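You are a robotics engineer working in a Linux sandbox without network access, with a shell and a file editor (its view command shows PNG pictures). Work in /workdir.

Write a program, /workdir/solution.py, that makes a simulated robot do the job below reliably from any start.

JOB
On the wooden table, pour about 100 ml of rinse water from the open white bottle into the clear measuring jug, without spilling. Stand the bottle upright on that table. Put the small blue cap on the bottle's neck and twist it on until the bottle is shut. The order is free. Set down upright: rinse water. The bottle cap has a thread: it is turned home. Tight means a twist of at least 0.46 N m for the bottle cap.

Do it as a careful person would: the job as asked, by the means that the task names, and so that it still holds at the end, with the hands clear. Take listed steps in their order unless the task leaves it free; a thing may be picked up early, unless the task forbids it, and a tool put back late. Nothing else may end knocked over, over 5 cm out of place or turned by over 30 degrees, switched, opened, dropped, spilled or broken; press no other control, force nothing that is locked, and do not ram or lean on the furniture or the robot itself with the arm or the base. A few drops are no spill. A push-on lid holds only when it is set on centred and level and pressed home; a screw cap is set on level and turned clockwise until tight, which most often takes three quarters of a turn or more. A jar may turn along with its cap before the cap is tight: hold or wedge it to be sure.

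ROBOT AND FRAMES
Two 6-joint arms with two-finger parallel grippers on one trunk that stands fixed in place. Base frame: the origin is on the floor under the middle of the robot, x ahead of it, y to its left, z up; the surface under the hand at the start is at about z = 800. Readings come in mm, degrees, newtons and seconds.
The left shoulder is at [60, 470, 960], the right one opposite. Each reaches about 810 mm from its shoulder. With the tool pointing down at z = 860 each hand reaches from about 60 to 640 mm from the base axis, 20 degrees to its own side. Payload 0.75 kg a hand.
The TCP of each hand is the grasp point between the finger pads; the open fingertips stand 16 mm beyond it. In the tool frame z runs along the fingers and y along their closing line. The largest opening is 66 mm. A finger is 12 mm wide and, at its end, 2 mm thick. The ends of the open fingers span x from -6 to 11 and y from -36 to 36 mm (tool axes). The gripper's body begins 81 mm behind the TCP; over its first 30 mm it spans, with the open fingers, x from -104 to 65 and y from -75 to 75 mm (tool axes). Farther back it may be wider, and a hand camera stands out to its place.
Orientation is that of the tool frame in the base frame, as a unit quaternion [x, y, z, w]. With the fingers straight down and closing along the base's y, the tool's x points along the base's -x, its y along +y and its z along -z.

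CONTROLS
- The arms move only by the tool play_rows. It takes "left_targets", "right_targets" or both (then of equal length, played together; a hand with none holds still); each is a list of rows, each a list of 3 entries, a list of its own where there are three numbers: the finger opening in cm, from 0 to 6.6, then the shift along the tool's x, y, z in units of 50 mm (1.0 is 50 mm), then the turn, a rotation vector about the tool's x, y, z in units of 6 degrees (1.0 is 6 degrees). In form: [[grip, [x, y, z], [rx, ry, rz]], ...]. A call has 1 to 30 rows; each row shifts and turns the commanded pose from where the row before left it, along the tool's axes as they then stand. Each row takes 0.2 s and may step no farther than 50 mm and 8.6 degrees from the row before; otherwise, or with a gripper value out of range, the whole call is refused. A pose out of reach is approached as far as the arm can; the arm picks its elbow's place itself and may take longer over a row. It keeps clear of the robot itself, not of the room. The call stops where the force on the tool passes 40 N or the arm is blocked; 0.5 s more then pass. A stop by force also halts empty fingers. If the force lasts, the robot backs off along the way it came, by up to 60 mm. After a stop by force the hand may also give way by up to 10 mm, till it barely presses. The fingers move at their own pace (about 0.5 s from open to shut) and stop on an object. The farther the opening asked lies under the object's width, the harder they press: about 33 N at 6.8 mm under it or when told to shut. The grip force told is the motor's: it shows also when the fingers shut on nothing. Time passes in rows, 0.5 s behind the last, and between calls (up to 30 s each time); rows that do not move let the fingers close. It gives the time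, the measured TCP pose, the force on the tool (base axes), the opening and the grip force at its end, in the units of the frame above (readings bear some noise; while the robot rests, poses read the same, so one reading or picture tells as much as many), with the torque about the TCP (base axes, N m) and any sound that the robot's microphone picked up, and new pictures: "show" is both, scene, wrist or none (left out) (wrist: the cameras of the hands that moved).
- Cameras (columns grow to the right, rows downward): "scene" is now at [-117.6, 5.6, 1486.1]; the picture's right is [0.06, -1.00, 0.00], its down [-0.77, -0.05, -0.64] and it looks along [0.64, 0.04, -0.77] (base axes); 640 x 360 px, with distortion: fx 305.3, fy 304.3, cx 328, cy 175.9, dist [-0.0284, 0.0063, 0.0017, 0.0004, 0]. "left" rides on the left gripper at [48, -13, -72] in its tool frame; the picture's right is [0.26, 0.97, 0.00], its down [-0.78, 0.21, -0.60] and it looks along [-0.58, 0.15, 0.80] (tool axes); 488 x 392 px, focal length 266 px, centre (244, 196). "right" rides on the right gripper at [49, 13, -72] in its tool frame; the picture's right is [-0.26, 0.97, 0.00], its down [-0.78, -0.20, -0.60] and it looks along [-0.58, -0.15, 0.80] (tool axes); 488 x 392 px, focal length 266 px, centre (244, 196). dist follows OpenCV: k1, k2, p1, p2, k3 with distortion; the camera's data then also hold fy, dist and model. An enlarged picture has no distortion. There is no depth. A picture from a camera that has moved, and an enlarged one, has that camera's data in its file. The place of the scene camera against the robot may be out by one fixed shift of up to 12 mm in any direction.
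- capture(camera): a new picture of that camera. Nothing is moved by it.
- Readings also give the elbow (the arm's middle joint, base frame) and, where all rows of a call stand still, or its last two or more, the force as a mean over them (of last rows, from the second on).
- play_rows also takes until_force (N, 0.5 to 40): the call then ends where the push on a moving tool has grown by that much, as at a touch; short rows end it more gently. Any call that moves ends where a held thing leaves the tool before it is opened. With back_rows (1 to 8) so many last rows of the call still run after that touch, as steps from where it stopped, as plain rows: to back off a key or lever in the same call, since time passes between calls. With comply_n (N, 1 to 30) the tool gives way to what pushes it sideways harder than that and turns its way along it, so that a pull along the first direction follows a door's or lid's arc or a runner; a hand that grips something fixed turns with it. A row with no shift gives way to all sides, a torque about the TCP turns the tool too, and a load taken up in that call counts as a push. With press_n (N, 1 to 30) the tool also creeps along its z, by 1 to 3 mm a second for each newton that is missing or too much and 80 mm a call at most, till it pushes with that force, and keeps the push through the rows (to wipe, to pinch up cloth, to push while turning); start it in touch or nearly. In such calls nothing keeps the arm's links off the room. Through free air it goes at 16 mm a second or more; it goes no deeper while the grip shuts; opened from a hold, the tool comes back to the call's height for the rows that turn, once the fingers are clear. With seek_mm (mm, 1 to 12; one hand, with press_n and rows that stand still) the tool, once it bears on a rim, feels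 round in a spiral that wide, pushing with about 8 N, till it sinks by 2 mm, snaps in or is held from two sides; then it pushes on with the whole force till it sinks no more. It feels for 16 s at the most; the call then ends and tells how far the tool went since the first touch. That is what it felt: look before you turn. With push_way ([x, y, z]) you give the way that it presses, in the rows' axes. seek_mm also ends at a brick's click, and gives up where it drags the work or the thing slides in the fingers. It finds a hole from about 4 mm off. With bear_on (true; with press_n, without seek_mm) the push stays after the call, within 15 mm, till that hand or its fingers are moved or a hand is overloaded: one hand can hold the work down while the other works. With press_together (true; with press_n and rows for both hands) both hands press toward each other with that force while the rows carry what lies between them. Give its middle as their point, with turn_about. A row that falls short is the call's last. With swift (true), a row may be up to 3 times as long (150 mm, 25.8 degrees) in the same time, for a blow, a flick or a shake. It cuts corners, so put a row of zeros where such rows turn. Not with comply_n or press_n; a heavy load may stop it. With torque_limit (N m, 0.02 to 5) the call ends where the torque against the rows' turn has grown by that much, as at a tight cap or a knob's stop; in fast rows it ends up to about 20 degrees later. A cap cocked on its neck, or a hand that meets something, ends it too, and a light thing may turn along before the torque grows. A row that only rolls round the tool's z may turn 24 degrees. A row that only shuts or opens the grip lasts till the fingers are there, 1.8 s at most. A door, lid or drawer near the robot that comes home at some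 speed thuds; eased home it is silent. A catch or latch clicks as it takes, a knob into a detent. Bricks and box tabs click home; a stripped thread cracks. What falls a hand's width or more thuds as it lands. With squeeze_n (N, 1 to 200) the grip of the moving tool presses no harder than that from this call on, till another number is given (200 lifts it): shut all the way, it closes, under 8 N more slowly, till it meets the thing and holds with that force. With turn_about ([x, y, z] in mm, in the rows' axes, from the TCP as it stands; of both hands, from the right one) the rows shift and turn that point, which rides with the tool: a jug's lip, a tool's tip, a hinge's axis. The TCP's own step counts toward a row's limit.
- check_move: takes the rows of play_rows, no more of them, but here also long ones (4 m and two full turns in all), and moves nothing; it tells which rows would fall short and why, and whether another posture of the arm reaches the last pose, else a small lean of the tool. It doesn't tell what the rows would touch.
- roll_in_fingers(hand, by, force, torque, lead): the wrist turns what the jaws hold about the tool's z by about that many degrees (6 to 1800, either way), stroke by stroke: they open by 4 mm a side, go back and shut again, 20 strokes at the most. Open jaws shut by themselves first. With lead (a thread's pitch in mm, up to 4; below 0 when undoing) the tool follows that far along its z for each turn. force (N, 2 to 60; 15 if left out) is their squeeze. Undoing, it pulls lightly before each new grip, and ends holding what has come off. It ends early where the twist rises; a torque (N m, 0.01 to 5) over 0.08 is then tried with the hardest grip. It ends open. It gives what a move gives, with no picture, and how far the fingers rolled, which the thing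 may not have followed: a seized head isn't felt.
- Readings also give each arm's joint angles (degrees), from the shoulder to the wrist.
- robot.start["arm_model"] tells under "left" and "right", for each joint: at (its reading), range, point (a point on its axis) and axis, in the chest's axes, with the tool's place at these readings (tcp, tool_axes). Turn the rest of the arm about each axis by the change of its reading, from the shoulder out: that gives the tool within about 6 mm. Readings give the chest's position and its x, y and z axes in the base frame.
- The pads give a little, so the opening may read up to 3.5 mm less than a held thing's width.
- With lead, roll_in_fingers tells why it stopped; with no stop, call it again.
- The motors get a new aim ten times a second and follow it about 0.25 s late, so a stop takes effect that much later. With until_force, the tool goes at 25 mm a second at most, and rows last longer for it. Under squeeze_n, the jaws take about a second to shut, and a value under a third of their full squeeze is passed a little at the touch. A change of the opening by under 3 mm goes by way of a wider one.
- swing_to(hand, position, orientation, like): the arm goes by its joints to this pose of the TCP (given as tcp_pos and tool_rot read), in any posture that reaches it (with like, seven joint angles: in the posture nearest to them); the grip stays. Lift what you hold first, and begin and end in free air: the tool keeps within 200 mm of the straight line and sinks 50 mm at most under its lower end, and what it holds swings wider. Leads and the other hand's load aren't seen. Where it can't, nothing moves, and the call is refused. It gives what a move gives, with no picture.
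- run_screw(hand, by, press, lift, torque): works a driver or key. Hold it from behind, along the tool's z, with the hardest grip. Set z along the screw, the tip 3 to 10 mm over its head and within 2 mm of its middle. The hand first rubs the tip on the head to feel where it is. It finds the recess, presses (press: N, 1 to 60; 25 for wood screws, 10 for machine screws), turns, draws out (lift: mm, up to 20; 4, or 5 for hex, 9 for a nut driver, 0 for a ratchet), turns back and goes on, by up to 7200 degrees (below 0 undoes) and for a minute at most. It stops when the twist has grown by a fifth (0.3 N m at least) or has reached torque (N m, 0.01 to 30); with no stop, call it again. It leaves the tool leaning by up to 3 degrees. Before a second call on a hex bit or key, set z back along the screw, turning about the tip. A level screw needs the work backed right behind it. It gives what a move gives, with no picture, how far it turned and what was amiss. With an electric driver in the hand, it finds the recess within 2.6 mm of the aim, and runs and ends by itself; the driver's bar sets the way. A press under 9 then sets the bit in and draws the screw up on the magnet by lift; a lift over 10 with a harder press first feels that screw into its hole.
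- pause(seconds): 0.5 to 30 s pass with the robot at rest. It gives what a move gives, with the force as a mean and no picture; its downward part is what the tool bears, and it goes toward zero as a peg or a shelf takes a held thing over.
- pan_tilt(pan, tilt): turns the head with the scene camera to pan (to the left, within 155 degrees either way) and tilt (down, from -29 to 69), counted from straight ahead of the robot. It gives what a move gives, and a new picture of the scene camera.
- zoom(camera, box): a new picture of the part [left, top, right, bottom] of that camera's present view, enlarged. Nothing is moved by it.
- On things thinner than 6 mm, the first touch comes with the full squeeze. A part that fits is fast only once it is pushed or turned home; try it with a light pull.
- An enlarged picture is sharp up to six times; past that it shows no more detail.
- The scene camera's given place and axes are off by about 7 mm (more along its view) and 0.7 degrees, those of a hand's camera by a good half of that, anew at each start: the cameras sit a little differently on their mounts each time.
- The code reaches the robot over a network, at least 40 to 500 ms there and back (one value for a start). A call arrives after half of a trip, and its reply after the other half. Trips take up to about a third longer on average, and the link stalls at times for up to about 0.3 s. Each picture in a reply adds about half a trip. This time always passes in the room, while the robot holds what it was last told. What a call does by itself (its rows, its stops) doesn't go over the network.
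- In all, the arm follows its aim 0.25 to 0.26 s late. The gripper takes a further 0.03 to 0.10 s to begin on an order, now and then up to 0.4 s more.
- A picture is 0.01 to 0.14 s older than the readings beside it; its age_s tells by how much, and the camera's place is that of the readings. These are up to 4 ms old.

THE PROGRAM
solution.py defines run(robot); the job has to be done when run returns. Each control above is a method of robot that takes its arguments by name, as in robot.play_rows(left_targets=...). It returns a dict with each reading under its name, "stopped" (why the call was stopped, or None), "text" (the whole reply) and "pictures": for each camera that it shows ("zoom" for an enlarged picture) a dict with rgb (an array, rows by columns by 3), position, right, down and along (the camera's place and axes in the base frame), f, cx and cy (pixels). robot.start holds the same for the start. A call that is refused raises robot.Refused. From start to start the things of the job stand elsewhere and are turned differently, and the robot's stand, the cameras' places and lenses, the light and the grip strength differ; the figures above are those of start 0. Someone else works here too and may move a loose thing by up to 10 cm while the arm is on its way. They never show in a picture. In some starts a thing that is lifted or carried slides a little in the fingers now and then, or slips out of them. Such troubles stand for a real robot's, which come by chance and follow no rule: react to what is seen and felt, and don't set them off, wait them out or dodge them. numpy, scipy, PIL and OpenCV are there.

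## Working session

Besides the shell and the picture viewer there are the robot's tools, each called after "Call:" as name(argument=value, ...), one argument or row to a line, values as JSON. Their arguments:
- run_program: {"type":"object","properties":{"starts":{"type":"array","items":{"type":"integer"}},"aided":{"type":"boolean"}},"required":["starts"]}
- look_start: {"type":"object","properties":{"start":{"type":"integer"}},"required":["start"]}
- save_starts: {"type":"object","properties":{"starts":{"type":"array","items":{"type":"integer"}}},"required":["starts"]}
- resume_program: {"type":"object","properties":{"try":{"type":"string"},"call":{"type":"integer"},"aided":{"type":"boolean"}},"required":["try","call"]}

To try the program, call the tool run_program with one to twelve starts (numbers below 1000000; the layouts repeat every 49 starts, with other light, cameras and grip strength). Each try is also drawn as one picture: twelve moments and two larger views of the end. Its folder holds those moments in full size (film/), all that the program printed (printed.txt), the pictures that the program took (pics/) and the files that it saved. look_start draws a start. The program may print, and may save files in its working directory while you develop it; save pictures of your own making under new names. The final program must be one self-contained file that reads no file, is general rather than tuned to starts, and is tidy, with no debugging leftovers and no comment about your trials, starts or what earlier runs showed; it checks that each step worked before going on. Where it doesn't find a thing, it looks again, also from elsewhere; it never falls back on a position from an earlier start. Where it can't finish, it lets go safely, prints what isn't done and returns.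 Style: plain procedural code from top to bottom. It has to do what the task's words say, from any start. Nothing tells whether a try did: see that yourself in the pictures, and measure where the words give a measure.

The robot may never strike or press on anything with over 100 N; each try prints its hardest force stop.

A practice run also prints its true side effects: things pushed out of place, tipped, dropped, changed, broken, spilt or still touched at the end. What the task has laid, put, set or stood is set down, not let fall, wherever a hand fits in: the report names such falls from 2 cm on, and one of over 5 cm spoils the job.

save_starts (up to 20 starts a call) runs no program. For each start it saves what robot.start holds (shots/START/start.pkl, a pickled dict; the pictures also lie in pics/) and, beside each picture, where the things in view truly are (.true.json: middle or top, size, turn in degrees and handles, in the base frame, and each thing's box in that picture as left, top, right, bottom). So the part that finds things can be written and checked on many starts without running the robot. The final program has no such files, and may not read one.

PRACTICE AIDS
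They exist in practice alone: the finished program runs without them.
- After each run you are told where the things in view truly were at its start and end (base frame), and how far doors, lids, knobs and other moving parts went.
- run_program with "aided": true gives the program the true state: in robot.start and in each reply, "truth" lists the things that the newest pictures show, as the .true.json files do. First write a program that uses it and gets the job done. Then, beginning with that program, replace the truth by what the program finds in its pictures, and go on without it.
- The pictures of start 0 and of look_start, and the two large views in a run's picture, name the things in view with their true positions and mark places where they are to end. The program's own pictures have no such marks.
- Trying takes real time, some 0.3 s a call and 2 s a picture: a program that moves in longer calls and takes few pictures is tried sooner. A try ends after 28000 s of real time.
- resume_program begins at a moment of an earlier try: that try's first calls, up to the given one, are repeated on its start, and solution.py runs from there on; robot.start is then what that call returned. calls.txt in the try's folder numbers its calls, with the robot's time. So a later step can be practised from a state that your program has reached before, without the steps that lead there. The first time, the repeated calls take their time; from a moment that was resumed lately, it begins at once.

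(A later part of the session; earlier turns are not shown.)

```bash
cd /workdir/dev; cat p1*.py p2*.py
```

```text
"""Pour about 100 ml from the bottle into the jug, stand the bottle up and screw its cap on.

Lengths are in mm and angles in degrees, in the robot's base frame unless said otherwise.
"""
from types import SimpleNamespace

import cv2
import numpy as np
from scipy.optimize import least_squares
from scipy.spatial import cKDTree
from scipy.spatial.transform import Rotation

X, Y, Z = np.eye(3)
HANDS = ("left", "right")
TABLE = 800.0


class GiveUp(Exception):
    """A step has failed for good."""


# ---------------------------------------------------------------- arm geometry

SIDE = {"left": -1.0, "right": 1.0}
SHOULDER = {"left": np.array([60.0, 470, 960]), "right": np.array([60.0, -470, 960])}
UPPER_ARM = np.array([60.0, 0, 300])
FOREARM, WRIST_TO_TCP = 300.0, 199.7
JOINT_RANGE = np.array([[-175, 175], [-104, 70], [2, 178], [-175, 175], [-105, 126], [-175, 175]])


def unit(v):
    return v / np.linalg.norm(v, axis=-1, keepdims=True)


def turn(vector):
    """Rotation matrix of a rotation vector."""
    return cv2.Rodrigues(np.radians(np.asarray(vector, float)))[0]


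def turn_of(matrix):
    """Rotation vector of a rotation matrix."""
    return np.degrees(Rotation.from_matrix(matrix).as_rotvec())


def heading(vector):
    return np.degrees(np.arctan2(vector[1], vector[0]))


def toward(yaw):
    return turn(Z * yaw)[:, 0]


def from_side(yaw, pitch=0.0):
    """Tool pointing along a heading, its camera on top, and pitched down."""
    return turn(Z * yaw) @ turn(Y * (90 + pitch)) @ turn(Z * 180)


def from_above(yaw):
    return turn(Z * yaw) @ turn(Y * 180)


def chain(hand, q):
    """TCP, tool axes, elbow and wrist at the six joint angles q."""
    side = SIDE[hand]
    axes = turn(Z * side * q[0]) @ turn(Y * q[1])
    elbow = SHOULDER[hand] + axes @ UPPER_ARM
    axes = axes @ turn(Y * q[2])
    wrist = elbow + axes[:, 2] * FOREARM
    axes = axes @ turn(Z * side * q[3]) @ turn(Y * q[4]) @ turn(Z * side * q[5])
    return wrist + axes[:, 2] * WRIST_TO_TCP, axes, elbow, wrist


def forward(hand, q):
    return chain(hand, q)[:2]


def posture(hand, tcp, axes):
    """The joint angles, elbow up and wrist unflipped, that give a tool pose; None if it is out of reach."""
    side, upper = SIDE[hand], np.linalg.norm(UPPER_ARM)
    wrist = tcp - axes[:, 2] * WRIST_TO_TCP - SHOULDER[hand]
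    reach = np.linalg.norm(wrist)
    if not 50 < reach < upper + FOREARM - 1:
        return None
    rise = np.arcsin(wrist[2] / reach)
    upper_rise = rise + np.arccos((upper ** 2 + reach ** 2 - FOREARM ** 2) / (2 * upper * reach))
    fore_rise = rise - np.arccos((FOREARM ** 2 + reach ** 2 - upper ** 2) / (2 * FOREARM * reach))
    lift = 90 - np.degrees(upper_rise + np.arctan2(UPPER_ARM[0], UPPER_ARM[2]))
    bend = 90 - np.degrees(fore_rise) - lift
    rest = (turn(Z * heading(wrist)) @ turn(Y * (lift + bend))).T @ axes
    return np.array([side * heading(wrist), lift, bend, side * heading(rest[:, 2]),
                     np.degrees(np.arccos(np.clip(rest[2, 2], -1, 1))), side * heading(rest[2] * [-1, 1, 1])])


def jacobian(hand, q, point):
    """Shift (mm) and turn (degrees) of a point of the tool per degree of each joint."""
    tcp, axes = forward(hand, q)
    columns = []
    for step in np.eye(6) * 0.01:
        tcp1, axes1 = forward(hand, q + step)
        columns.append(np.r_[tcp1 - tcp + (axes1 - axes) @ point, turn_of(axes1 @ axes.T)] / 0.01)
    return np.array(columns).T


def eased(steps):
    """Fractions from 0 to 1 that start and end softly, none of them over 1 / steps apart."""
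    count = int(np.ceil(steps)) + (2 if steps > 2 else 0)
    speed = np.minimum(1.0, 0.5 * np.minimum(np.arange(count) + 1, count - np.arange(count)))
    return np.cumsum(speed) / speed.sum()


def line_path(hand, q, poses, mm=25.0, degrees=6.0):
    """Joint angles along straight moves from q through tool poses; None if the arm cannot follow them."""
    path = [q]
    for tcp, axes in poses:
        if path[-1] is None:
            return None
        tcp0, axes0 = forward(hand, path[-1])
        spin = turn_of(axes0.T @ axes)
        for t in eased(max(np.linalg.norm(tcp - tcp0) / mm, np.linalg.norm(spin) / degrees, 1)):
            q = posture(hand, tcp0 + (tcp - tcp0) * t, axes0 @ turn(spin * t))
            if q is None or np.abs(q - path[-1]).max() > 30 + degrees:
                return None
            path.append(q)
    return path


def joint_path(hand, q0, q1, mm=35.0, degrees=7.0):
    """Joint angles along a move that is straight in joint space."""
    poses = [forward(hand, q0 + (q1 - q0) * t) for t in np.linspace(0, 1, 13)]
    steps = max(max(np.linalg.norm(b[0] - a[0]) / mm, np.linalg.norm(turn_of(a[1].T @ b[1])) / degrees)
                for a, b in zip(poses, poses[1:])) * 12
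    return [q0] + [q0 + (q1 - q0) * t for t in eased(max(steps, np.abs(q1 - q0).max() / 10, 1))]


# ---------------------------------------------------------------- moving the arms

# A joint stays put while its aim lies within this many degrees of the point of balance.
STICKING = np.array([0.10, 1.0, 0.28, 0.12, 0.2, 0.2])
MOST_SAG = np.array([1.0, 3.5, 2.0, 2.5, 2.5, 3.0])


def read_joints(reply, hand):
    return np.delete(np.array(reply[hand + "_joint angles"], float), 2)


def read_pose(reply, hand):
    return np.array(reply[hand + "_tcp_pos"], float), Rotation.from_quat(reply[hand + "_tool_rot"]).as_matrix()


def new_arm(reply, hand):
    """What is kept of an arm: its calibration, its aim, where its joints sit in their friction and what it holds.

    `mouth` is that of a held bottle and `cap` the open side of a held cap, both in the tool frame;
    `table` is the table's height as this arm measures it.
    """
    tcp, axes = read_pose(reply, hand)
    camera = reply["pictures"][hand]
    eye_axes = np.array([camera["right"], camera["down"], camera["along"]]).T
    return SimpleNamespace(offsets=np.zeros(6), eye=axes.T @ (camera["position"] - tcp),
                           eye_axes=turn(turn_of(axes.T @ eye_axes)), aim=(tcp, axes),
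                           sag=np.zeros(6), slack=np.zeros(6), grip=6.6, mouth=None, cap=None, table=TABLE)


def joints(job, hand):
    """True joint angles."""
    return read_joints(job.now, hand) + job.arms[hand].offsets


def true_pose(hand, read_q, read_tcp, offsets):
    """True tool pose; the TCP's reading is finer than those of the joints."""
    tcp, axes = forward(hand, read_q + offsets)
    return tcp + read_tcp - forward(hand, read_q)[0], axes


def tool_pose(job, hand):
    return true_pose(hand, read_joints(job.now, hand), read_pose(job.now, hand)[0], job.arms[hand].offsets)


def opening(job, hand):
    return job.now[hand + "_opening"]


def play(job, hand, aims, rest=1, **options):
    """Lead the arm's aim through joint angles. Returns why the robot stopped early, or None."""
    arm = job.arms[hand]
    rows = []
    for q in aims:
        tcp, axes = forward(hand, q)
        spin = turn_of(arm.aim[1].T @ axes)
        shift = tcp - arm.aim[0]
        parts = int(max(np.linalg.norm(shift) / 48, np.linalg.norm(spin) / 8.4)) + 1
        for part in range(parts):
            step = (arm.aim[1] @ turn(spin * part / parts)).T @ shift / parts
            rows.append([arm.grip, (step / 50).tolist(), (spin / parts / 6).tolist()])
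        arm.aim = (tcp, axes)
    rows += [[arm.grip, [0, 0, 0], [0, 0, 0]]] * rest
    for first in range(0, len(rows), 30):
        job.now = job.robot.play_rows(**{hand + "_targets": rows[first:first + 30]}, **options)
        if job.now["stopped"]:
            log('STOPPED', hand, job.now["stopped"][:90], job.now["clock"], job.now[hand + '_contact_force'], read_joints(job.now, hand))
            arm.aim, arm.slack = read_pose(job.now, hand), np.zeros(6)
            return job.now["stopped"]
    return None


def follow(job, hand, path, slack=None, free=True, **options):
    """Move along true joint angles, leading each joint by its sag and friction.

    `slack` sets the friction lead outright; a move that is not `free` may end in contact.
    """
    arm = job.arms[hand]
    aims = []
    for before, q in zip(path, path[1:]):
        arm.slack = np.clip(arm.slack + 8 * (q - before) / STICKING, -1, 1) if slack is None else slack
        aims.append(q - arm.offsets + arm.sag + arm.slack * STICKING)
    stopped = play(job, hand, aims, **options)
    if free and not stopped:
        lag = aims[-1] - read_joints(job.now, hand) - arm.slack * STICKING
        arm.sag = np.clip(lag, -MOST_SAG, MOST_SAG)
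    return stopped


def pose_error(job, hand, goal, axes, point):
    tcp, now_axes = tool_pose(job, hand)
    return np.r_[goal - tcp - now_axes @ point, turn_of(axes @ now_axes.T)]


def nudge(job, hand, error, point, fine=False, **options):
    """One small move against a pose error. A fine one leaves the elbow, which is erratic, at rest."""
    q = joints(job, hand)
    weights = np.array([1, 1, 1] + [0.7 if fine else 3.0] * 3)
    matrix = jacobian(hand, q, point) * weights[:, None]
    damping = np.diag([0.3, 0.3, 100.0 if fine else 0.5, 0.3, 0.3, 0.3])
    step = np.linalg.lstsq(np.vstack([matrix, damping]), np.r_[error * weights, np.zeros(6)], rcond=None)[0]
    step[np.linalg.norm(matrix, axis=0) * np.abs(step) < 0.2] = 0
    return follow(job, hand, [q, q + step], slack=np.sign(step), **options)


def settle(job, hand, goal, axes, within=1.5, point=np.zeros(3), tries=8):
    """Creep until a point of the tool is at the goal. Returns the distance that is left."""
    for _ in range(tries):
        error = pose_error(job, hand, goal, axes, point)
        distance, angle = np.linalg.norm(error[:3]), np.linalg.norm(error[3:])
        if distance < within and angle < 1.2:
            break
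        nudge(job, hand, error, point, fine=distance < 3 and angle < 1.0 and axes[2, 2] < -0.9)
    log('  settled', hand, _, pose_error(job, hand, goal, axes, point).round(1), job.arms[hand].sag.round(2))
    return np.linalg.norm(pose_error(job, hand, goal, axes, point)[:3])


def set_grip(job, hand, width, squeeze=200):
    job.arms[hand].grip = width / 10
    play(job, hand, [], rest=4, squeeze_n=squeeze)


def relax(job, hand):
    """Bring the aim back to where the arm is, so that it no longer presses on anything."""
    q = joints(job, hand)
    follow(job, hand, [q, q], slack=np.zeros(6), free=False)


# ---------------------------------------------------------------- cameras and outlines

def picture_axes(picture):
    return turn(turn_of(np.array([picture["right"], picture["down"], picture["along"]]).T))


def make_view(picture, position, axes):
    """A picture together with its camera's true place and axes."""
    rgb = np.ascontiguousarray(picture["rgb"][:, :, :3])
    soft = cv2.GaussianBlur(rgb.astype(np.float32), (0, 0), 0.8)
    return SimpleNamespace(rgb=rgb, position=position, axes=axes, size=np.array(rgb.shape[1::-1]),
                           focal=np.array([picture["f"], picture.get("fy", picture["f"])], float),
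                           centre=np.array([picture["cx"], picture["cy"]], float),
                           dist=picture.get("dist"), soft=soft,
                           blue=(soft[..., 2] - soft[..., 0]) / (soft[..., 2] + soft[..., 0] + 20))


def placed(view, position, axes):
    return SimpleNamespace(**{**vars(view), "position": position, "axes": axes})


def project(view, points):
    """Pixel places of points; those behind the camera land far outside the picture."""
    local = (np.asarray(points, float) - view.position) @ view.axes
    xy = np.where(local[..., 2:] > 1, local[..., :2] / np.maximum(local[..., 2:], 1), 9.0)
    if view.dist is not None:
        k1, k2, p1, p2, _ = view.dist
        x, y = xy[..., 0], xy[..., 1]
        r2 = np.minimum(x * x + y * y, 3.0)
        xy = xy * (1 + k1 * r2 + k2 * r2 * r2)[..., None] + np.stack(
            [2 * p1 * x * y + p2 * (r2 + 2 * x * x), p1 * (r2 + 2 * y * y) + 2 * p2 * x * y], -1)
    return xy * view.focal + view.centre


def along_rays(position, rays, height):
    return position + rays * (height - position[2]) / rays[..., 2:]


def on_plane(view, pixels, height):
    """Where the rays through pixels of an undistorted view meet a level plane."""
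    xy = (np.asarray(pixels, float) - view.centre) / view.focal
    return along_rays(view.position, np.concatenate([xy, np.ones_like(xy[..., :1])], -1) @ view.axes.T, height)


def in_picture(view, pixels, border=1.0):
    return np.all((pixels > border) & (pixels < view.size - border), -1)


def sample(image, pixels):
    """Interpolated image values at a table of pixel places."""
    return cv2.remap(image, (pixels - 0.5).astype(np.float32), None, cv2.INTER_LINEAR,
                     borderMode=cv2.BORDER_REPLICATE)


def camera_pose(job, name):
    if name == "scene":
        position, axes = job.scene_pose
        return position + job.scene_error[3:], axes @ turn(job.scene_error[:3])
    tcp, axes = tool_pose(job, name)
    return tcp + axes @ job.arms[name].eye, axes @ job.arms[name].eye_axes


def lens_of(job, name):
    """A camera's whole view as it now stands, without taking a picture."""
    return placed(job.lenses[name], *camera_pose(job, name))


def look(job, name):
    """A whole picture of a camera."""
    return make_view(job.robot.capture(camera=name)["pictures"][name], *camera_pose(job, name))


def look_box(job, name, box):
    """An enlarged picture of a box of pixels."""
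    reply = job.robot.zoom(camera=name, box=[int(round(edge)) for edge in box])
    return make_view(reply["pictures"]["zoom"], *camera_pose(job, name))


def look_at(job, name, point, radius):
    """An enlarged picture of a ball round a point, or of as much of it as the camera has in view."""
    lens = lens_of(job, name)
    pixels = project(lens, point + radius * np.vstack([np.eye(3), -np.eye(3)]) @ lens.axes.T)
    share = np.clip((np.ptp(pixels, axis=0) / lens.size).max(), 1 / 6, 0.95)
    corner = np.clip(pixels.mean(0) - share * lens.size / 2, 0, (1 - share) * lens.size)
    return look_box(job, name, np.r_[corner, corner + share * lens.size])


def circles(profile, count=48):
    """Points of a round body, given as (radius, height) pairs, in its own frame."""
    angles = np.linspace(0, 2 * np.pi, count, endpoint=False)
    return np.vstack([np.c_[r * np.cos(angles), r * np.sin(angles), np.full(count, z)] for r, z in profile])


def leaning(lean):
    """Axes of a body that leans by a rotation vector about x and y."""
    return turn([lean[0], lean[1], 0])


def silhouette(view, points):
    """Indices of the points that make up the outline of a convex body."""
    return cv2.convexHull(project(view, points).astype(np.float32), returnPoints=False)[:, 0]


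def outline(view, shape, origin, axes, count=90):
    """Evenly spread points on the outline of a convex shape, and their outward normals in the picture."""
    corners = shape[silhouette(view, origin + shape @ axes.T)]
    corners = np.vstack([corners, corners[:1]])
    pixels = project(view, origin + corners @ axes.T)
    steps = np.diff(pixels, axis=0)
    run = np.r_[0, np.cumsum(np.linalg.norm(steps, axis=1) + 1e-6)]
    places = (np.arange(count) + 0.5) / count * run[-1]
    points = np.stack([np.interp(places, run, corners[:, k]) for k in range(3)], 1)
    normals = unit(steps[np.searchsorted(run, places) - 1][:, ::-1] * [1, -1] + 1e-9)
    outward = np.sum(normals * (project(view, origin + points @ axes.T) - pixels.mean(0)), 1)
    return points, normals * np.sign(outward)[:, None]


def covered(view, pixels, points, margin=2.0):
    """Which pixels lie within the outline of a convex body."""
    hull = cv2.convexHull(project(view, points).astype(np.float32))
    return np.array([cv2.pointPolygonTest(hull, (float(u), float(v)), True) > -margin for u, v in pixels], bool)


def find_edges(view, image, pixels, normals, reach, contrast):
    """Along each normal, the offset at which the image falls most steeply, and whether it does so clearly."""
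    offsets = np.arange(-np.ceil(reach) - 3, np.ceil(reach) + 4)
    places = pixels[:, None] + normals[:, None] * offsets[None, :, None]
    values = sample(image, places)
    fall = values[:, :-2] - values[:, 2:]
    best = 2 + np.argmax(fall[:, 2:-2] * (1 - 0.3 * (offsets[3:-3] / (reach + 1)) ** 2), 1)
    rows = np.arange(len(pixels))
    before, peak, after = (fall[rows, best + k] for k in (-1, 0, 1))
    shift = np.clip((after - before) / (2 * np.maximum(2 * peak - before - after, 1e-6)), -1, 1)
    clear = (values[rows, best - 1] - values[rows, best + 3] > contrast) & (peak >= np.maximum(before, after))
    return offsets[best + 1] + shift, clear & in_picture(view, places[rows, best + 1], 3)


def fit_outline(views, edges_of, start, spread, reaches):
    """Fit a pose (x, y, z and a lean about x and y) to edges in pictures.

    edges_of(view, origin, axes) lists (points, normals, image, contrast); `spread` tells how far each
    number may be from `start`; the search narrows through `reaches`, in mm.
    Returns the pose, and the share of the edge points in view that agree with it.
    """
    start, spread = np.array(start, float), np.array(spread, float)
    pose = start.copy()
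    for reach in reaches:
        origin, axes = pose[:3], leaning(pose[3:])
        matches, sought = [], 0
        for view in views:
            scale = view.focal[0] / max((origin - view.position) @ view.axes[:, 2], 30.0)
            for points, normals, image, contrast in edges_of(view, origin, axes):
                if len(points):
                    pixels = project(view, origin + points @ axes.T)
                    offsets, clear = find_edges(view, image, pixels, normals, max(reach * scale, 2), contrast)
                    found = pixels + normals * offsets[:, None]
                    matches.append((view, points[clear], normals[clear], found[clear], max(0.15 * reach * scale, 0.6)))
                    sought += in_picture(view, pixels, 3).sum()
        if sum(len(match[1]) for match in matches) < 12:
            return pose, 0.0

        def misses(x):
            return np.concatenate([np.sum((project(view, x[:3] + points @ leaning(x[3:]).T) - found) * normals, 1) / noise
                                   for view, points, normals, found, noise in matches])

        def residuals(x):
            miss = misses(x)
            return np.r_[np.sign(miss) * np.sqrt(np.log1p(miss ** 2)), (x - start) / spread]

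        pose = least_squares(residuals, pose, x_scale=np.minimum(spread, 1), max_nfev=25).x
    return pose, np.sum(np.abs(misses(pose)) < 2.0) / max(sought, 30)
```

```bash
cd /workdir/dev; cat p3*.py p4*.py p5*.py
```

```text
# ---------------------------------------------------------------- the things in pictures

BOTTLE_HEIGHT, CAP_HEIGHT = 188.0, 16.0
# Shapes of the bottle have their origin in the middle of its mouth, that of the cap in its open side.
NECK = circles([(16, 0), (16, -14.4)])
RING = circles([(17.87 + np.cos(a), -16.7 + np.sin(a)) for a in np.radians([-90, -45, 0, 45, 90])], 72)
BAND = circles([(36, -76), (36, -91)], 72)
CAP = circles([(18.6, 0), (19, 0.4), (19, 14.5), (18.8, 15.25), (18.25, 15.8), (17.5, 16)], 72)
CAP_TOP = circles([(18.8, 15.1)], 72)
JUG_FOOT, WATER_FOOT = circles([(40, 1)], 72), circles([(47, 4.5)], 72)
JUG_FLOOR, ML_PER_MM = 3.6, 7.35
GOOD_FIT = 0.6
MAP_CELL = 2.0
MAP = np.stack(np.meshgrid(np.arange(150, 1270, MAP_CELL), np.arange(-480, 740, MAP_CELL), [TABLE],
                           indexing="ij"), -1)[:, :, 0]


def facing(view, points, origin, axes):
    """How squarely the wall of a round body faces the camera at points of it, from -1 to 1."""
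    return np.sum(unit(points * [1, 1, 0]) * unit((view.position - origin) @ axes - points), 1)


def cap_edges(view, origin, axes):
    return [(*outline(view, CAP, origin, axes), view.blue, 0.12)]


def held_cap_edges(view, origin, axes):
    """The outline, and the near edge of the top, which tells how the cap leans."""
    points, normals = outline(view, CAP_TOP, origin, axes, 60)
    near = points[:, :2] @ unit(((view.position - origin) @ axes)[:2]) > 10
    return cap_edges(view, origin, axes) + [(points[near], normals[near], view.blue, 0.03)]


def ring_edges(view, origin, axes, hidden_by=()):
    """Edges of the blue ring on the neck, without those behind the neck or behind other convex bodies."""
    points, normals = outline(view, RING, origin, axes)
    pixels = project(view, origin + points @ axes.T)
    seen = ~np.any([covered(view, pixels, body) for body in (origin + NECK @ axes.T, *hidden_by)], 0)
    return [(points[seen], normals[seen], view.blue, 0.12)]


def held_ring_edges(view, origin, axes):
    """The arc of the ring that shows between the fingers."""
    points, normals = outline(view, RING, origin, axes)
    near = facing(view, points, origin, axes) > 0.4
    return [(points[near], normals[near], view.blue, 0.08)]


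def bottle_edges(view, origin, axes):
    """The ring, and the upper and lower edges of the label's blue band."""
    edges = ring_edges(view, origin, axes)
    for circle, outward in ((BAND[:72], -1), (BAND[72:], 1)):
        points, normals = outline(view, circle, origin, axes)
        near = facing(view, points, origin, axes) > 0.15
        edges.append((points[near], normals[near] * outward, view.blue, 0.12))
    return edges


def water_edges(view, origin, axes):
    """The near edge of the water on the jug's floor."""
    points, normals = outline(view, WATER_FOOT, origin, axes, 120)
    near = facing(view, points, origin, axes) > 0.1
    return [(points[near], normals[near], view.blue, 0.05)]


def fit_jug_foot(view, place):
    """Match the thin dark ring in the jug's foot. Returns the share of it that shows, and the jug's place."""
    shade = np.log(view.soft[..., 1] + 5)
    dark = np.clip(cv2.GaussianBlur(shade, (0, 0), 2) - shade, 0, 0.03)
    for steps in (np.arange(-14, 14.1, 0.5), np.arange(-0.5, 0.51, 0.1)):
        places = place + np.stack(np.meshgrid(steps, steps, [0]), -1).reshape(-1, 3)
        pixels = project(view, places[:, None] + JUG_FOOT)
        values = sample(dark, pixels) * in_picture(view, pixels)
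        place = places[values.sum(1).argmax()]
    inside, on, outside = sample(dark, project(view, place + JUG_FOOT * np.array([0.93, 1, 1.07])[:, None, None]))
    return np.mean(on - np.maximum(inside, outside) > 0.006), place


def fit_thing(view, thing, place, wet):
    """How well a thing that stands near a place agrees with a view, from 0 to 1, and where it stands."""
    if thing == "jug" and not wet:
        return fit_jug_foot(view, place)
    edges_of, height = {"bottle": (bottle_edges, BOTTLE_HEIGHT), "cap": (cap_edges, 0), "jug": (water_edges, 0)}[thing]
    pose, share = fit_outline([view], edges_of, [*place[:2], TABLE + height, 0, 0], [30, 30, 0.05, 0.05, 0.05],
                              (10, 5, 2, 1))
    if thing == "jug" and share < GOOD_FIT:
        return fit_jug_foot(view, place)
    return share, np.r_[pose[:2], TABLE]


def overhead(view, image):
    """An image of a view laid out on the table, and where it has that in sight."""
    pixels = project(view, MAP)
    return sample(image, pixels), in_picture(view, pixels, 2)


def jug_guesses(view):
    """Middles of the discs on the table that are a little bluer than the wood round them."""
    blue, seen = overhead(view, view.blue)
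    score = np.zeros(blue.shape)
    for way in circles([(1 / MAP_CELL, 0)], 24)[:, :2]:
        (inner, _), (outer, in_sight) = ([np.roll(layer, -np.round(way * radius).astype(int), (0, 1))
                                          for layer in (blue, seen)] for radius in (43, 55))
        score += np.clip(inner - outer, -0.03, 0.03) * in_sight * seen / 24
    peaks = (score > 0.012) & (score == cv2.dilate(score, np.ones((25, 25))))
    return MAP[peaks][np.argsort(-score[peaks])]


def blue_guesses(view, thing):
    """Places at which the strongly blue blobs of a view would put the cap or the bottle."""
    _, _, stats, middles = cv2.connectedComponentsWithStats((view.blue > 0.2).astype(np.uint8))
    height, back, size = {"cap": (10, 0, 34), "bottle": (104, 26, 27)}[thing]
    places = on_plane(view, middles[1:] + 0.5, TABLE + height)
    away = places - view.position
    sizes = np.sqrt(stats[1:, cv2.CC_STAT_AREA]) * (away @ view.axes[:, 2]) / view.focal[0]
    places = places + unit(away * [1, 1, 0]) * back - Z * height
    return [places[k] for k in np.argsort(np.abs(sizes - size)) if 0.4 < sizes[k] / size < 1.7]


def water_in(view, jug):
    """Millilitres in the jug, from where the bluish water ends at the far wall, and the contrast of that edge."""
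    levels = np.arange(0, 45, 0.1)[:, None]
    far = np.radians(heading(jug - view.position) + np.linspace(-55, 55, 45))
    radii = 47.7 + 0.077 * levels
    points = jug + np.stack([radii * np.cos(far), radii * np.sin(far), levels + 0 * far], -1)
    blue = sample(view.blue, project(view, points))
    fall = np.percentile(blue[:-16] - blue[16:], [30, 40, 50, 60, 70], 1).mean(0)
    return (levels[8 + fall.argmax(), 0] - JUG_FLOOR) * ML_PER_MM, fall.max()


# ---------------------------------------------------------------- room to move

# Balls (x, y, z, radius) that wrap the gripper, in the tool frame; a finger's y counts from its pad.
FINGER_BALLS = np.array([[2, 1, 9, 8], [2, 5, -12, 11], [0, 11, -38, 17], [0, 17, -64, 24]], float)
HAND_BALLS = np.array([[0, -49, -102, 31], [0, 0, -102, 31], [0, 49, -102, 31], [42, 0, -88, 28],
                       [-45, 0, -105, 30], [-76, 0, -110, 35], [0, 0, -150, 42], [0, 0, -200, 45]], float)
CARRIED_BOTTLE = circles([(36, -188), (36, -150), (36, -110), (36, -64), (16, -24), (16, 0)], 10)
# Upright cylinders (radius, height) that wrap each thing, the jug whichever way its handle points.
WRAPS = {"jug": [(99, 134), (82, 145)], "bottle": [(37, 140), (20, 196)], "cap": [(20, 25)]}
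# What a hand has to stay clear of on its way: all that stands on the table, the trunk and the mast of the head.
ROOF = [(800, 0, 620, TABLE + BOTTLE_HEIGHT + 12), (60, 0, 300, 980), (-170, 0, 180, 1600)]
PARKED = np.array([0.0, -12, 80, 0, 100, 0])
WIDE_OPEN = 66.0


def other(hand):
    return HANDS[hand == "left"]


def distance(a, b):
    return np.linalg.norm(a[:2] - b[:2])


def arm_balls(hand, q, width=WIDE_OPEN):
    tcp, axes, elbow, wrist = chain(hand, q)
    finger = FINGER_BALLS + [0, width / 2, 0, 0]
    tool = np.vstack([finger, finger * [1, -1, 1, 1], HAND_BALLS])
    links = [np.r_[wrist + (elbow - wrist) * t, 42] for t in (0.2, 0.4, 0.6, 0.8, 1)]
    links += [np.r_[elbow + (SHOULDER[hand] - elbow) * t, 52] for t in (0.25, 0.5, 0.75)]
    return np.vstack([np.c_[tcp + tool[:, :3] @ axes.T, tool[:, 3]], links])


def other_balls(job, hand):
    return arm_balls(other(hand), joints(job, other(hand)))


def carried_balls(hand, q, mouth):
    """Points on a bottle that is held from the side, its mouth at a given place in the tool frame."""
    tcp, axes = forward(hand, q)
    return np.c_[tcp + (mouth + CARRIED_BOTTLE @ from_side(0)) @ axes.T, np.ones(len(CARRIED_BOTTLE))]


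def posts_but(places, left_out):
    """Upright cylinders (x, y, radius, top) round all things but one."""
    return [(*place[:2], radius, TABLE + height)
            for thing, place in places.items() if thing != left_out for radius, height in WRAPS[thing]]


def gap_to_posts(balls, posts):
    gap = np.inf
    for x, y, radius, top in posts:
        beside, above = np.hypot(balls[:, 0] - x, balls[:, 1] - y) - radius, balls[:, 2] - top
        outside = np.hypot(np.maximum(beside, 0), np.maximum(above, 0)) + np.minimum(np.maximum(beside, above), 0)
        gap = min(gap, (outside - balls[:, 3]).min())
    return gap


def gap_between(balls, others):
    return (np.linalg.norm(balls[:, None, :3] - others[None, :, :3], axis=2) - balls[:, 3:] - others[:, 3]).min()


def coarse_path(hand, poses):
    return line_path(hand, posture(hand, *poses[0]), poses[1:], 70, 18)


def ease(job, hand, poses, posts, mouth=None, beside=None):
    """How easy a move through poses is: 0 at a tight gap, a joint limit, full stretch or a straight wrist, 1 at best.

    `mouth` is that of a held bottle; `beside` wraps the other arm, which counts as parked if it is left out.
    """
    path = coarse_path(hand, poses)
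    if path is None or path[0] is None:
        return -1.0
    path = np.array(path)
    read = path - job.arms[hand].offsets
    scores = [1.0, (min((read - JOINT_RANGE[:, 0]).min(), (JOINT_RANGE[:, 1] - read).min()) - 5) / 20,
              (path[:, 4].min() - 14) / 25, (path[:, 2].min() - 30) / 25]
    if min(scores) > 0:
        balls = np.vstack([arm_balls(hand, q, WIDE_OPEN if mouth is None else 32) for q in path])
        beside = arm_balls(other(hand), PARKED) if beside is None else beside
        scores += [(gap_to_posts(balls, posts) - 8) / 12, (gap_between(balls, beside) - 15) / 30,
                   (600 - np.abs(balls[:, 1]) - balls[:, 3]).min() / 20]
        if mouth is not None:
            scores.append((gap_to_posts(np.vstack([carried_balls(hand, q, mouth) for q in path]), posts) - 4) / 12)
    return min(scores)


def on_table(job, place, margin):
    return cv2.pointPolygonTest(job.table[:, :2].astype(np.float32), (float(place[0]), float(place[1])), True) > margin


def glide(job, hand, poses, mm=25.0, degrees=6.0, **options):
    """Move in straight lines through tool poses, by so many mm and degrees a row."""
    path = line_path(hand, joints(job, hand), poses, mm, degrees)
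    if path is None:
        raise GiveUp(f"the {hand} arm could not reach where it had to go")
    follow(job, hand, path, **options)


def travel(job, hand, goal):
    """Swing by the joints to a posture, staying above everything that stands on the table."""
    start, lifted = joints(job, hand), np.array([0, -18.0, 0, 0, 0, 0])
    routes = [[], [(start + goal) / 2 + lifted], [start + lifted, goal + lifted], [PARKED],
              [start + lifted, PARKED, goal + lifted]]
    paths = []
    for route in routes:
        path = [start]
        for q in route + [goal]:
            path += joint_path(hand, path[-1], q)[1:]
        balls = np.vstack([arm_balls(hand, q) for q in path[2:-2] + [goal]])
        room = min(gap_to_posts(balls, ROOF), gap_between(balls, other_balls(job, hand)) - 20)
        paths.append((min(room, 10) - len(route), path))
        if room > 10:
            break
    log('  travel', hand, goal.round(), [round(p[0]) for p in paths])
    follow(job, hand, max(paths, key=lambda pair: pair[0])[1])


def park(job, hands=HANDS):
    for hand in hands:
        if np.abs(joints(job, hand) - PARKED).max() > 10:
            travel(job, hand, PARKED)


# ---------------------------------------------------------------- mapping the table and calibrating on its grain

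# All joints but the last, which is turned so that the camera faces the table.
SURVEY_POSTURES = [[17, 18, 45, 0, 100], [16, 28, 42, 65, 78], [15, -19, 116, 89, 42], [40, -15, 105, 0, 85],
                   [65, -28, 118, -85, 36], [66, 28, 38, -76, 84], [62, 16, 46, 4, 96]]
SCENE_SPREAD = [0.5, 0.5, 0.5, 7, 7, 7]
ARM_SPREAD = [3.0] * 6 + [0.3] * 3 + [4.0] * 3


def wood_in(image, likely):
    """Where an overhead image has the colour that most of its `likely` part has."""
    green = image[..., 1]
    hue = np.diff(np.log(image + 3), axis=2)
    likely = likely & (green > 0.6 * np.percentile(green[likely], 90))
    return np.all(np.abs(hue - np.median(hue[likely], 0)) < [0.12, 0.2], 2) & (green > 0.45 * np.median(green[likely]))


def grain_of(image, wood):
    shade, weight = np.log(image[..., 1] + 5), wood.astype(np.float32)
    fine, broad = (cv2.GaussianBlur(shade * weight, (0, 0), size) / (cv2.GaussianBlur(weight, (0, 0), size) + 1e-4)
                   for size in (1, 7))
    return np.clip((fine - broad) * weight, -0.12, 0.12)


def table_tiles(job):
    """Enlarged pictures of the scene camera that cover the table."""
    lens = lens_of(job, "scene")
    pixels = np.clip(project(lens, job.table), 0, lens.size)
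    low, extent = pixels.min(0), np.ptp(pixels, axis=0)
    size = lens.size / 3
    counts = np.ceil(extent / size / 0.94).astype(int)
    for step in np.ndindex(*counts):
        corner = np.clip(low + (extent - size) * step / np.maximum(counts - 1, 1), 0, lens.size - size)
        yield look_box(job, "scene", np.r_[corner, corner + size])


def map_table(job):
    """Find the table's outline with the scene camera. Returns the grain of its wood, and where that is seen."""
    job.now = job.robot.pan_tilt(pan=3, tilt=47)
    picture = job.now["pictures"]["scene"]
    job.scene_pose = np.array(picture["position"], float), picture_axes(picture)
    view = make_view(picture, *job.scene_pose)
    image, seen = overhead(view, view.soft)
    ahead = np.all(np.abs(MAP[..., :2] - [650, 100]) < 250, 2)
    wood = cv2.morphologyEx((wood_in(image, ahead) & seen).astype(np.uint8), cv2.MORPH_OPEN, np.ones((11, 11)))
    contours = cv2.findContours(wood, cv2.RETR_EXTERNAL, cv2.CHAIN_APPROX_SIMPLE)[0]
    if not contours:
        raise GiveUp("the table was not found")
    hull = cv2.convexHull(max(contours, key=cv2.contourArea))
    job.table = MAP[hull[:, 0, 1], hull[:, 0, 0]]
    for view in table_tiles(job):
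        tile, seen = overhead(view, view.soft)
        image[seen] = tile[seen]
    wood = wood_in(image, ahead) & (cv2.fillConvexPoly(np.zeros_like(wood), hull, 1) > 0)
    return grain_of(image, wood), wood


def peak_shift(before, peak, after):
    return (before - after) / (2 * min(before + after - 2 * peak, -1e-9))


def match_grain(table_grain, grain, wood, search):
    """Pairs of map points at which patches of a view's grain appear and at which they belong."""
    half, pairs = 22, []
    for i in range(half, wood.shape[0] - half, 18):
        for j in range(half, wood.shape[1] - half, 18):
            if wood[i - half:i + half, j - half:j + half].mean() > 0.93:
                top, left = max(0, i - half - search), max(0, j - half - search)
                fit = cv2.matchTemplate(table_grain[top:i + half + search, left:j + half + search],
                                        grain[i - half:i + half, j - half:j + half], cv2.TM_CCOEFF_NORMED)
                a, b = np.unravel_index(fit.argmax(), fit.shape)
                if fit[a, b] > 0.45 and 0 < a < fit.shape[0] - 1 and 0 < b < fit.shape[1] - 1:
                    shift = [peak_shift(*fit[a - 1:a + 2, b]), peak_shift(*fit[a, b - 1:b + 2]), 0]
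                    pairs.append((MAP[i, j], MAP[top + a + half, left + b + half] + MAP_CELL * np.array(shift)))
    return np.array(pairs).reshape(-1, 2, 3)


def register(view, table_grain, table_wood):
    """Points of the table's map and the pixels at which a hand camera's view shows them, or None."""
    def moved(x):
        return placed(view, view.position + x[3:], view.axes @ turn(x[:3]))

    for search, tolerance in ((60, 6), (20, 3), (6, 1.5), (4, 1)):
        image, seen = overhead(view, view.soft)
        seen &= np.sum((MAP - view.position) ** 2, 2) < 9 * view.focal[0] * (view.position[2] - TABLE)
        if np.sum(seen & table_wood) < 5000:
            return None
        wood = seen & wood_in(image, seen & table_wood)
        pairs = match_grain(table_grain, grain_of(image, wood), wood, search)
        if len(pairs) < 8:
            return None
        pixels, points = project(view, pairs[:, 0]), pairs[:, 1]
        agree = cv2.findHomography(points[:, :2], pixels, cv2.RANSAC, tolerance)[1][:, 0] > 0
        pixels, points = pixels[agree], points[agree]
        view = moved(least_squares(lambda x: np.r_[(project(moved(x), points) - pixels).ravel(), x[:3] / 20, x[3:] / 100],
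                                   np.zeros(6), x_scale=[1, 1, 1, 8, 8, 8]).x)
    if len(points) < 25:
        return None
    some = np.linspace(0, len(points) - 1, 25).astype(int)
    return points[some], pixels[some]


def on_true_table(job, points):
    """Where points of the map, which was drawn before the scene camera was calibrated, truly are."""
    position, axes = camera_pose(job, "scene")
    return along_rays(position, (points - job.scene_pose[0]) @ job.scene_pose[1] @ axes.T, TABLE)


def fit_calibration(job, mounts, sightings, start, rounds):
    """Fit the joints' offsets and the cameras' mounts to what was seen. Returns the fit and its miss in pixels."""
    spread = np.r_[SCENE_SPREAD, ARM_SPREAD, ARM_SPREAD]

    def misses(x):
        values = x * spread
        job.scene_error = values[:6]
        for hand, part in zip(HANDS, values[6:].reshape(2, 12)):
            arm = job.arms[hand]
            arm.offsets, arm.eye_axes, arm.eye = part[:6], turn(part[6:9]) @ mounts[hand][1], mounts[hand][0] + part[9:]
        found = [x]
        for hand, q, tcp, points, pixels in sightings:
            arm = job.arms[hand]
            tcp, axes = true_pose(hand, q, tcp, arm.offsets)
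            lens = placed(job.lenses[hand], tcp + axes @ arm.eye, axes @ arm.eye_axes)
            found.append((project(lens, on_true_table(job, points)) - pixels).ravel())
        return np.concatenate(found)

    x = least_squares(misses, start, loss="soft_l1", f_scale=2, max_nfev=rounds).x
    return x, np.median(np.abs(misses(x)[len(x):]))


def near_table(job):
    """The middle of the table's near half."""
    return np.r_[job.table[:, 0].min() + 380, (job.table[:, 1].min() + job.table[:, 1].max()) / 2, TABLE]


def survey_posture(job, hand, first_joints, target):
    """The given joint angles, with the hand turned so that it stays high and its camera faces a point."""
    def merit(q):
        tcp, axes = forward(hand, q)
        aimed = unit(target - tcp - axes @ job.arms[hand].eye) @ axes @ job.arms[hand].eye_axes[:, 2]
        return aimed + min(gap_to_posts(arm_balls(hand, q), ROOF) - 65, 0) / 50

    return max((np.r_[first_joints, roll] for roll in np.arange(-155.0, 156, 10)), key=merit)


def calibrate(job):
    """Find the errors of the joints' readings and of the cameras' places from views of the table's grain."""
    table_grain, table_wood = map_table(job)
    mounts = {hand: (job.arms[hand].eye, job.arms[hand].eye_axes) for hand in HANDS}
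    sightings, fit = [], np.zeros(30)
    for hand in HANDS:
        for count, first_joints in enumerate(SURVEY_POSTURES, 1):
            travel(job, hand, survey_posture(job, hand, first_joints, near_table(job)))
            play(job, hand, [], rest=2)
            match = register(look(job, hand), table_grain, table_wood)
            if match is not None:
                sightings.append((hand, read_joints(job.now, hand), read_pose(job.now, hand)[0], *match))
                if count in (1, 3):
                    fit, miss = fit_calibration(job, mounts, sightings, fit, 4)
        travel(job, hand, PARKED)
        if sum(sighting[0] == hand for sighting in sightings) < 3:
            raise GiveUp(f"the {hand} arm could not be calibrated")
    fit, miss = fit_calibration(job, mounts, sightings, fit, 15)
    log('calibrated', round(miss, 2), job.scene_error.round(2), *[job.arms[hand].offsets.round(2) for hand in HANDS])
    if miss > 1.5:
        raise GiveUp("the arms could not be calibrated")
    job.table = on_true_table(job, job.table)
```

```bash
cd /workdir/dev; cat p6*.py p7*.py
```

```text
# ---------------------------------------------------------------- finding the things

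# The height and the radius of the ball that a close look at each thing takes in.
CLOSE_LOOKS = {"bottle": (135, 75), "jug": (5, 65), "cap": (8, 40)}
MOVED = 17.0


def confirm(job, camera, thing, place):
    """Take a close look for a thing at a place, and note where exactly it stands if it is there.

    Less of it has to show if that is just where it last stood.
    """
    height, radius = CLOSE_LOOKS[thing]
    lens = lens_of(job, camera)
    if not in_picture(lens, project(lens, place + Z * height), 15):
        return False
    view = look_at(job, camera, place + Z * height, radius)
    share, found = fit_thing(view, thing, place, bool(job.shots))
    keep('confirm', thing, camera, view, place, found, share)
    log('  confirm', thing, camera, round(share, 2), found.round(1))
    if share >= GOOD_FIT:
        job.places[thing] = found
    return share >= GOOD_FIT or share > 0.4 and thing in job.places and distance(found, job.places[thing]) < 2.5


def search(job, camera, thing, view):
    guesses = jug_guesses(view) if thing == "jug" else blue_guesses(view, thing)
    guesses = [place for place in guesses if on_table(job, place, 5)][:6]
    fits = sorted((fit_thing(view, thing, place, bool(job.shots)) for place in guesses), key=lambda fit: -fit[0])
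    return any(confirm(job, camera, thing, place) for share, place in fits if share > 0.4)


def lookouts(job, hand, target):
    """High postures, clear of the other arm, in which a hand's camera sees a point over its fingers."""
    postures = []
    for reach, slope in ((450, 50), (550, 38), (600, 52), (700, 29), (750, 42)):
        for yaw in heading(target - SHOULDER[hand]) + np.array([0, 40, -40, 20, -20, 60, -60]):
            axes = from_side(yaw, slope - 14)
            tcp = target - from_side(yaw, slope)[:, 2] * reach - axes @ job.arms[hand].eye
            if ease(job, hand, [(tcp, axes)], ROOF, beside=other_balls(job, hand)) > 0.3:
                postures.append(posture(hand, tcp, axes))
    return postures


def locate(job, thing):
    """Without moving, look for a thing where it last stood and then all over the table. Returns whether it shows."""
    last = job.places.get(thing)
    return (last is not None and any(confirm(job, camera, thing, last) for camera in ("scene", *HANDS))
            or any(search(job, "scene", thing, view) for view in table_tiles(job)))


def look_around(job, target, sees):
    """Turn the hands' cameras to a point from one side after another until sees(camera) holds, which is returned."""
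    for hand in HANDS:
        for q in lookouts(job, hand, target)[:5]:
            travel(job, hand, q)
            if sees(hand):
                park(job, [hand])
                return True
        park(job, [hand])
    return False


def find(job, *things):
    """Get the empty hands out of the way, and find where things stand."""
    park(job)
    for thing in things:
        if not (locate(job, thing) or look_around(job, job.places.get(thing, near_table(job)),
                                                  lambda hand: search(job, hand, thing, look(job, hand)))):
            raise GiveUp(f"the {thing} was not found standing on the table")


def has_moved(job, thing):
    """Whether a thing shows at another place than where it last stood."""
    before = job.places[thing]
    return locate(job, thing) and distance(job.places[thing], before) > MOVED


def sight(job, hand, thing, guess, depth_spread):
    """The bottle's mouth or the cap's open side, as a hand's camera shows it near a guess; None if it is not there."""
    edges_of, middle = {"bottle": (ring_edges, -12), "cap": (cap_edges, 8)}[thing]
    view = look_at(job, hand, guess + Z * middle, 42)
    pose, share = fit_outline([view], edges_of, [*guess, 0, 0], [20, 20, depth_spread, 0.1, 0.1], (9, 4, 1.5, 0.7))
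    log('  sight', thing, hand, round(share, 2), pose[:3].round(1), (pose[:3] - guess).round(1))
    keep('sight', thing, hand, view, guess, pose, share)
    return pose[:3] if share > 0.5 and np.linalg.norm(pose[:3] - guess) < 15 else None


def clear_view(lens, jug, balls):
    """How well a camera sees the water in the jug past balls: 0 where they begin to hide it, 1 at best."""
    ray, rays = jug - lens.position, balls[:, :3] - lens.position
    reach, reaches = np.linalg.norm(ray), np.linalg.norm(rays, axis=1)
    apart = np.arccos(np.clip(unit(rays) @ unit(ray), -1, 1)) - np.arcsin(np.minimum(balls[:, 3] / reaches, 1))
    pixels_per_mm = 6 * lens.focal[0] / reach * distance(jug, lens.position) / reach
    return min((apart.min() * reach - 45) / 40, pixels_per_mm / 1.3, 2 * in_picture(lens, project(lens, jug), 45) - 1)


def watchers(job, free):
    """The cameras that could watch the jug, each with the posture of the free arm and the parts of it in the way."""
    parked, arm = arm_balls(free, PARKED), job.arms[free]
    options = [SimpleNamespace(camera="scene", q=PARKED, balls=parked, in_way=parked, lens=lens_of(job, "scene"))]
    for q in lookouts(job, free, job.places["jug"]):
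        balls, (tcp, axes) = arm_balls(free, q), forward(free, q)
        options.append(SimpleNamespace(camera=free, q=q, balls=balls, in_way=balls[:2 * len(FINGER_BALLS)],
                                       lens=placed(job.lenses[free], tcp + axes @ arm.eye, axes @ arm.eye_axes)))
    return options


# ---------------------------------------------------------------- planning grips, carries and the pour

# Heights of the TCP over the table, for a hand that comes from the side and for one that points down.
NECK_GRIP, SHOULDER_GRIP, OVER_MOUTH, HIGH = 171.0, 145.0, 216.0, 325.0
CAP_GRIP, OVER_NECK = 19.5, 250.0
CARRY_LIFT = 22.0
# The axes of a bottle that is held from the side, and where its mouth is in a fresh grip, in the tool frame.
HELD_AXES = from_side(0).T
HELD_MOUTH = X * (BOTTLE_HEIGHT - NECK_GRIP)
# The way to the pour: the mouth's distance from the jug's axis, its height, the tilt, and the share of the spin.
POUR_WAY = ((160, BOTTLE_HEIGHT + CARRY_LIFT, 0, 0), (115, 240, 45, 0.2), (32, 230, 68, 1), (20, 220, 76, 1),
            (20, 220, 87, 1))
# A spin about the bottle's axis points the fingers down, so that water which meets them still runs into the jug.
SPINS = (24, 16, 8, 0)
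CAN_LIFT = 0.45
# A place that both hands reach with ease.
MIDWAY = np.array([420.0, 40, TABLE])


def side_approach(place, yaw, height=NECK_GRIP):
    """Tool poses that come down on a standing bottle: high over it, just over it and round it."""
    axes = from_side(yaw)
    return [(place + Z * HIGH - toward(yaw) * 40, axes), (place + Z * OVER_MOUTH, axes), (place + Z * height, axes)]


def top_approach(hand, place, yaw, lean):
    """Tool poses that come down on the cap, the tool leaning away from the arm's shoulder."""
    outward = toward(heading(place - SHOULDER[hand]))
    axes = turn(np.cross(outward, Z) * lean) @ from_above(yaw)
    return [(place + Z * OVER_NECK - outward * 80, axes), (place + Z * 65, axes),
            (place + Z * (CAP_GRIP + lean / 15), axes)]


def carry_pose(place, yaw, lift, mouth=HELD_MOUTH):
    """The tool pose that holds the bottle upright, so far above a place."""
    axes = from_side(yaw)
    return place + Z * (BOTTLE_HEIGHT + lift) - axes @ mouth, axes


def pour_poses(jug, plan, steps, mouth=HELD_MOUTH):
    """Tool poses that tilt the bottle sideways, toward the jug. With little spin the hand has to stay higher."""
    way, poses = toward(plan.yaw + 90 * plan.sense), []
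    for back, height, tilt, share in steps:
        axes = turn(np.cross(Z, way) * tilt) @ from_side(plan.yaw + plan.sense * plan.spin * share)
        poses.append((jug + Z * (height + share * max(20 - plan.spin, 0)) - way * back - axes @ mouth, axes))
    return poses


def strength(hand, tcp, axes):
    """How easily the shoulder bears the bottle in a pose, from 0 to 1."""
    wrist, middle = tcp - axes[:, 2] * WRIST_TO_TCP, tcp - axes[:, 0] * 103
    return min((1240 - distance(wrist, SHOULDER[hand]) - distance(middle, SHOULDER[hand])) / 130, 1.0)


def by_ease(options):
    return sorted((option for option in options if option.ease > 0), key=lambda option: -option.ease)


def easiest(options):
    return next(iter(by_ease(options)), SimpleNamespace(ease=0.0))


def yaws_for(hand, place):
    return heading(place - SHOULDER[hand]) + np.arange(-90, 91, 10)


def side_grips(job, hand, place, height=NECK_GRIP):
    """The side grips that a hand can take of the bottle at a place, the easiest first."""
    posts = posts_but(job.places, "bottle")
    return by_ease(SimpleNamespace(ease=ease(job, hand, side_approach(place, yaw, height), posts), place=place, yaw=yaw)
                   for yaw in yaws_for(hand, place))


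def is_free(job, thing, place):
    """Whether a thing can be set down at a place."""
    return on_table(job, place, 65) and all(distance(place, taken) > WRAPS[thing][0][0] + WRAPS[name][0][0] + 20
                                            for name, taken in job.places.items() if name != thing)


def free_places(job, thing, near):
    grid = (np.array([x, y, TABLE]) for x in range(260, 640, 40) for y in range(-200, 400, 40))
    return sorted((place for place in grid if is_free(job, thing, place)), key=lambda place: distance(place, near))


def best_watcher(job, hand, poses, options):
    """(clearness, camera, posture of the free arm) for watching the jug while a hand waits between two shots."""
    swept = np.vstack([arm_balls(hand, q, 32) for q in coarse_path(hand, poses)])
    waiting = posture(hand, *poses[2])
    hiding = np.vstack([arm_balls(hand, waiting, 32), carried_balls(hand, waiting, HELD_MOUTH)])
    return max(((min(clear_view(option.lens, job.places["jug"], np.vstack([hiding, option.in_way])),
                     (gap_between(option.balls, swept) - 30) / 20), option.camera, option.q)
                for option in options if option.camera == "scene" or gap_between(option.balls, swept) > 30),
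               key=lambda choice: choice[0])


def pours(job, hand):
    """The ways in which a hand can pour, each with the place at which the bottle is still upright."""
    jug, posts, plans = job.places["jug"], posts_but(job.places, "bottle"), []
    cameras = watchers(job, other(hand))
    for yaw in yaws_for(hand, jug):
        for sense in (1, -1):
            place = jug - toward(yaw + 90 * sense) * POUR_WAY[0][0]
            start = ease(job, hand, side_approach(place, yaw), posts) if is_free(job, "bottle", place) else 0
            for spin in SPINS if start > 0 else ():
                plan = SimpleNamespace(place=place, yaw=yaw, sense=sense, spin=spin)
                poses = pour_poses(jug, plan, POUR_WAY)
                score = min(start, ease(job, hand, poses, posts, HELD_MOUTH))
                if score > 0:
                    clearness, plan.watcher, plan.watching = best_watcher(job, hand, poses, cameras)
                    weakest = min(strength(hand, *pose) for pose in poses)
                    plan.ease = (min(score / 0.3, 0.7 + 0.3 * score, weakest / 0.7) * (0.4 + spin / 40)
                                 * np.clip(0.65 + clearness / 2, 0.4, 1))
                    plan.clearness = clearness
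                    plans.append(plan)
    return by_ease(plans)


def best_carry(job, hand, grips, ends):
    """The easiest carry from one of some grips to one of some ends, even if the bottle should trail on the table."""
    best, posts = easiest([]), posts_but(job.places, "bottle")
    carries = []
    for grip in grips:
        lifted = strength(hand, *carry_pose(grip.place, grip.yaw, 0)) > CAN_LIFT
        carries += [SimpleNamespace(ease=min(grip.ease, 1 if lifted else 0.5) ** 0.5 * end.ease
                                    * (1 - abs(grip.yaw - end.yaw) / 600), hand=hand, grip=grip, end=end) for end in ends]
    for plan in by_ease(carries)[:150]:
        if plan.ease <= best.ease:
            break
        poses = [carry_pose(stop.place, stop.yaw, 0) for stop in (plan.grip, plan.end)]
        plan.ease *= min(ease(job, hand, poses, posts, HELD_MOUTH) / 0.5, 1)
        best = easiest([best, plan])
    return best


def plan_move(job, grips, merit):
    """The easiest carry, from the hands' given grips, to a free place that has merit for what comes next."""
    best, most = easiest([]), 0.0
    for place in free_places(job, "bottle", job.places["bottle"]):
        ends = {hand: side_grips(job, hand, place) for hand in grips if grips[hand]}
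        for hand in ends:
            for end in ends[hand]:
                end.ease = min(end.ease, strength(hand, *carry_pose(place, end.yaw, 0)) / CAN_LIFT - 0.5)
        if easiest(end for hand in ends for end in ends[hand]).ease > best.ease:
            value = merit(place)
            for hand in ends:
                for end in ends[hand]:
                    end.ease = min(end.ease, value)
                best = easiest([best, best_carry(job, hand, grips[hand], by_ease(ends[hand]))])
        if best.ease > 0.65:
            break
    return best


def cap_grips(job, hand, places, lean=0, beside=None):
    """The grips that a hand can take of the cap from above, the easiest first."""
    cap, posts = places["cap"], posts_but(places, "cap")
    yaws = heading(cap - SHOULDER[hand]) + (np.array([0, 45, -45, 90, -90, 135, -135]) if lean == 0 else np.zeros(1))
    return by_ease(SimpleNamespace(ease=ease(job, hand, top_approach(hand, cap, yaw, lean), posts, beside=beside),
                                   hand=hand, yaw=yaw, lean=lean) for yaw in yaws)


def plan_capping(job, place):
    """The easiest pair of grips, one of the bottle at a place and one of the cap, for shutting the bottle."""
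    plans = []
    for capper in HANDS:
        holder, reach = other(capper), min((535 - distance(place, SHOULDER[capper])) / 65, 1)
        for hold in side_grips(job, holder, place, SHOULDER_GRIP)[:2] if reach > 0 else []:
            holding = arm_balls(holder, posture(holder, *side_approach(place, hold.yaw, SHOULDER_GRIP)[-1]))
            grip = easiest(cap_grips(job, capper, {**job.places, "bottle": place}, beside=holding))
            plans.append(SimpleNamespace(ease=min(reach, 1.5 * hold.ease, 4 * grip.ease), hold=hold, grip=grip))
    return easiest(plans)
```

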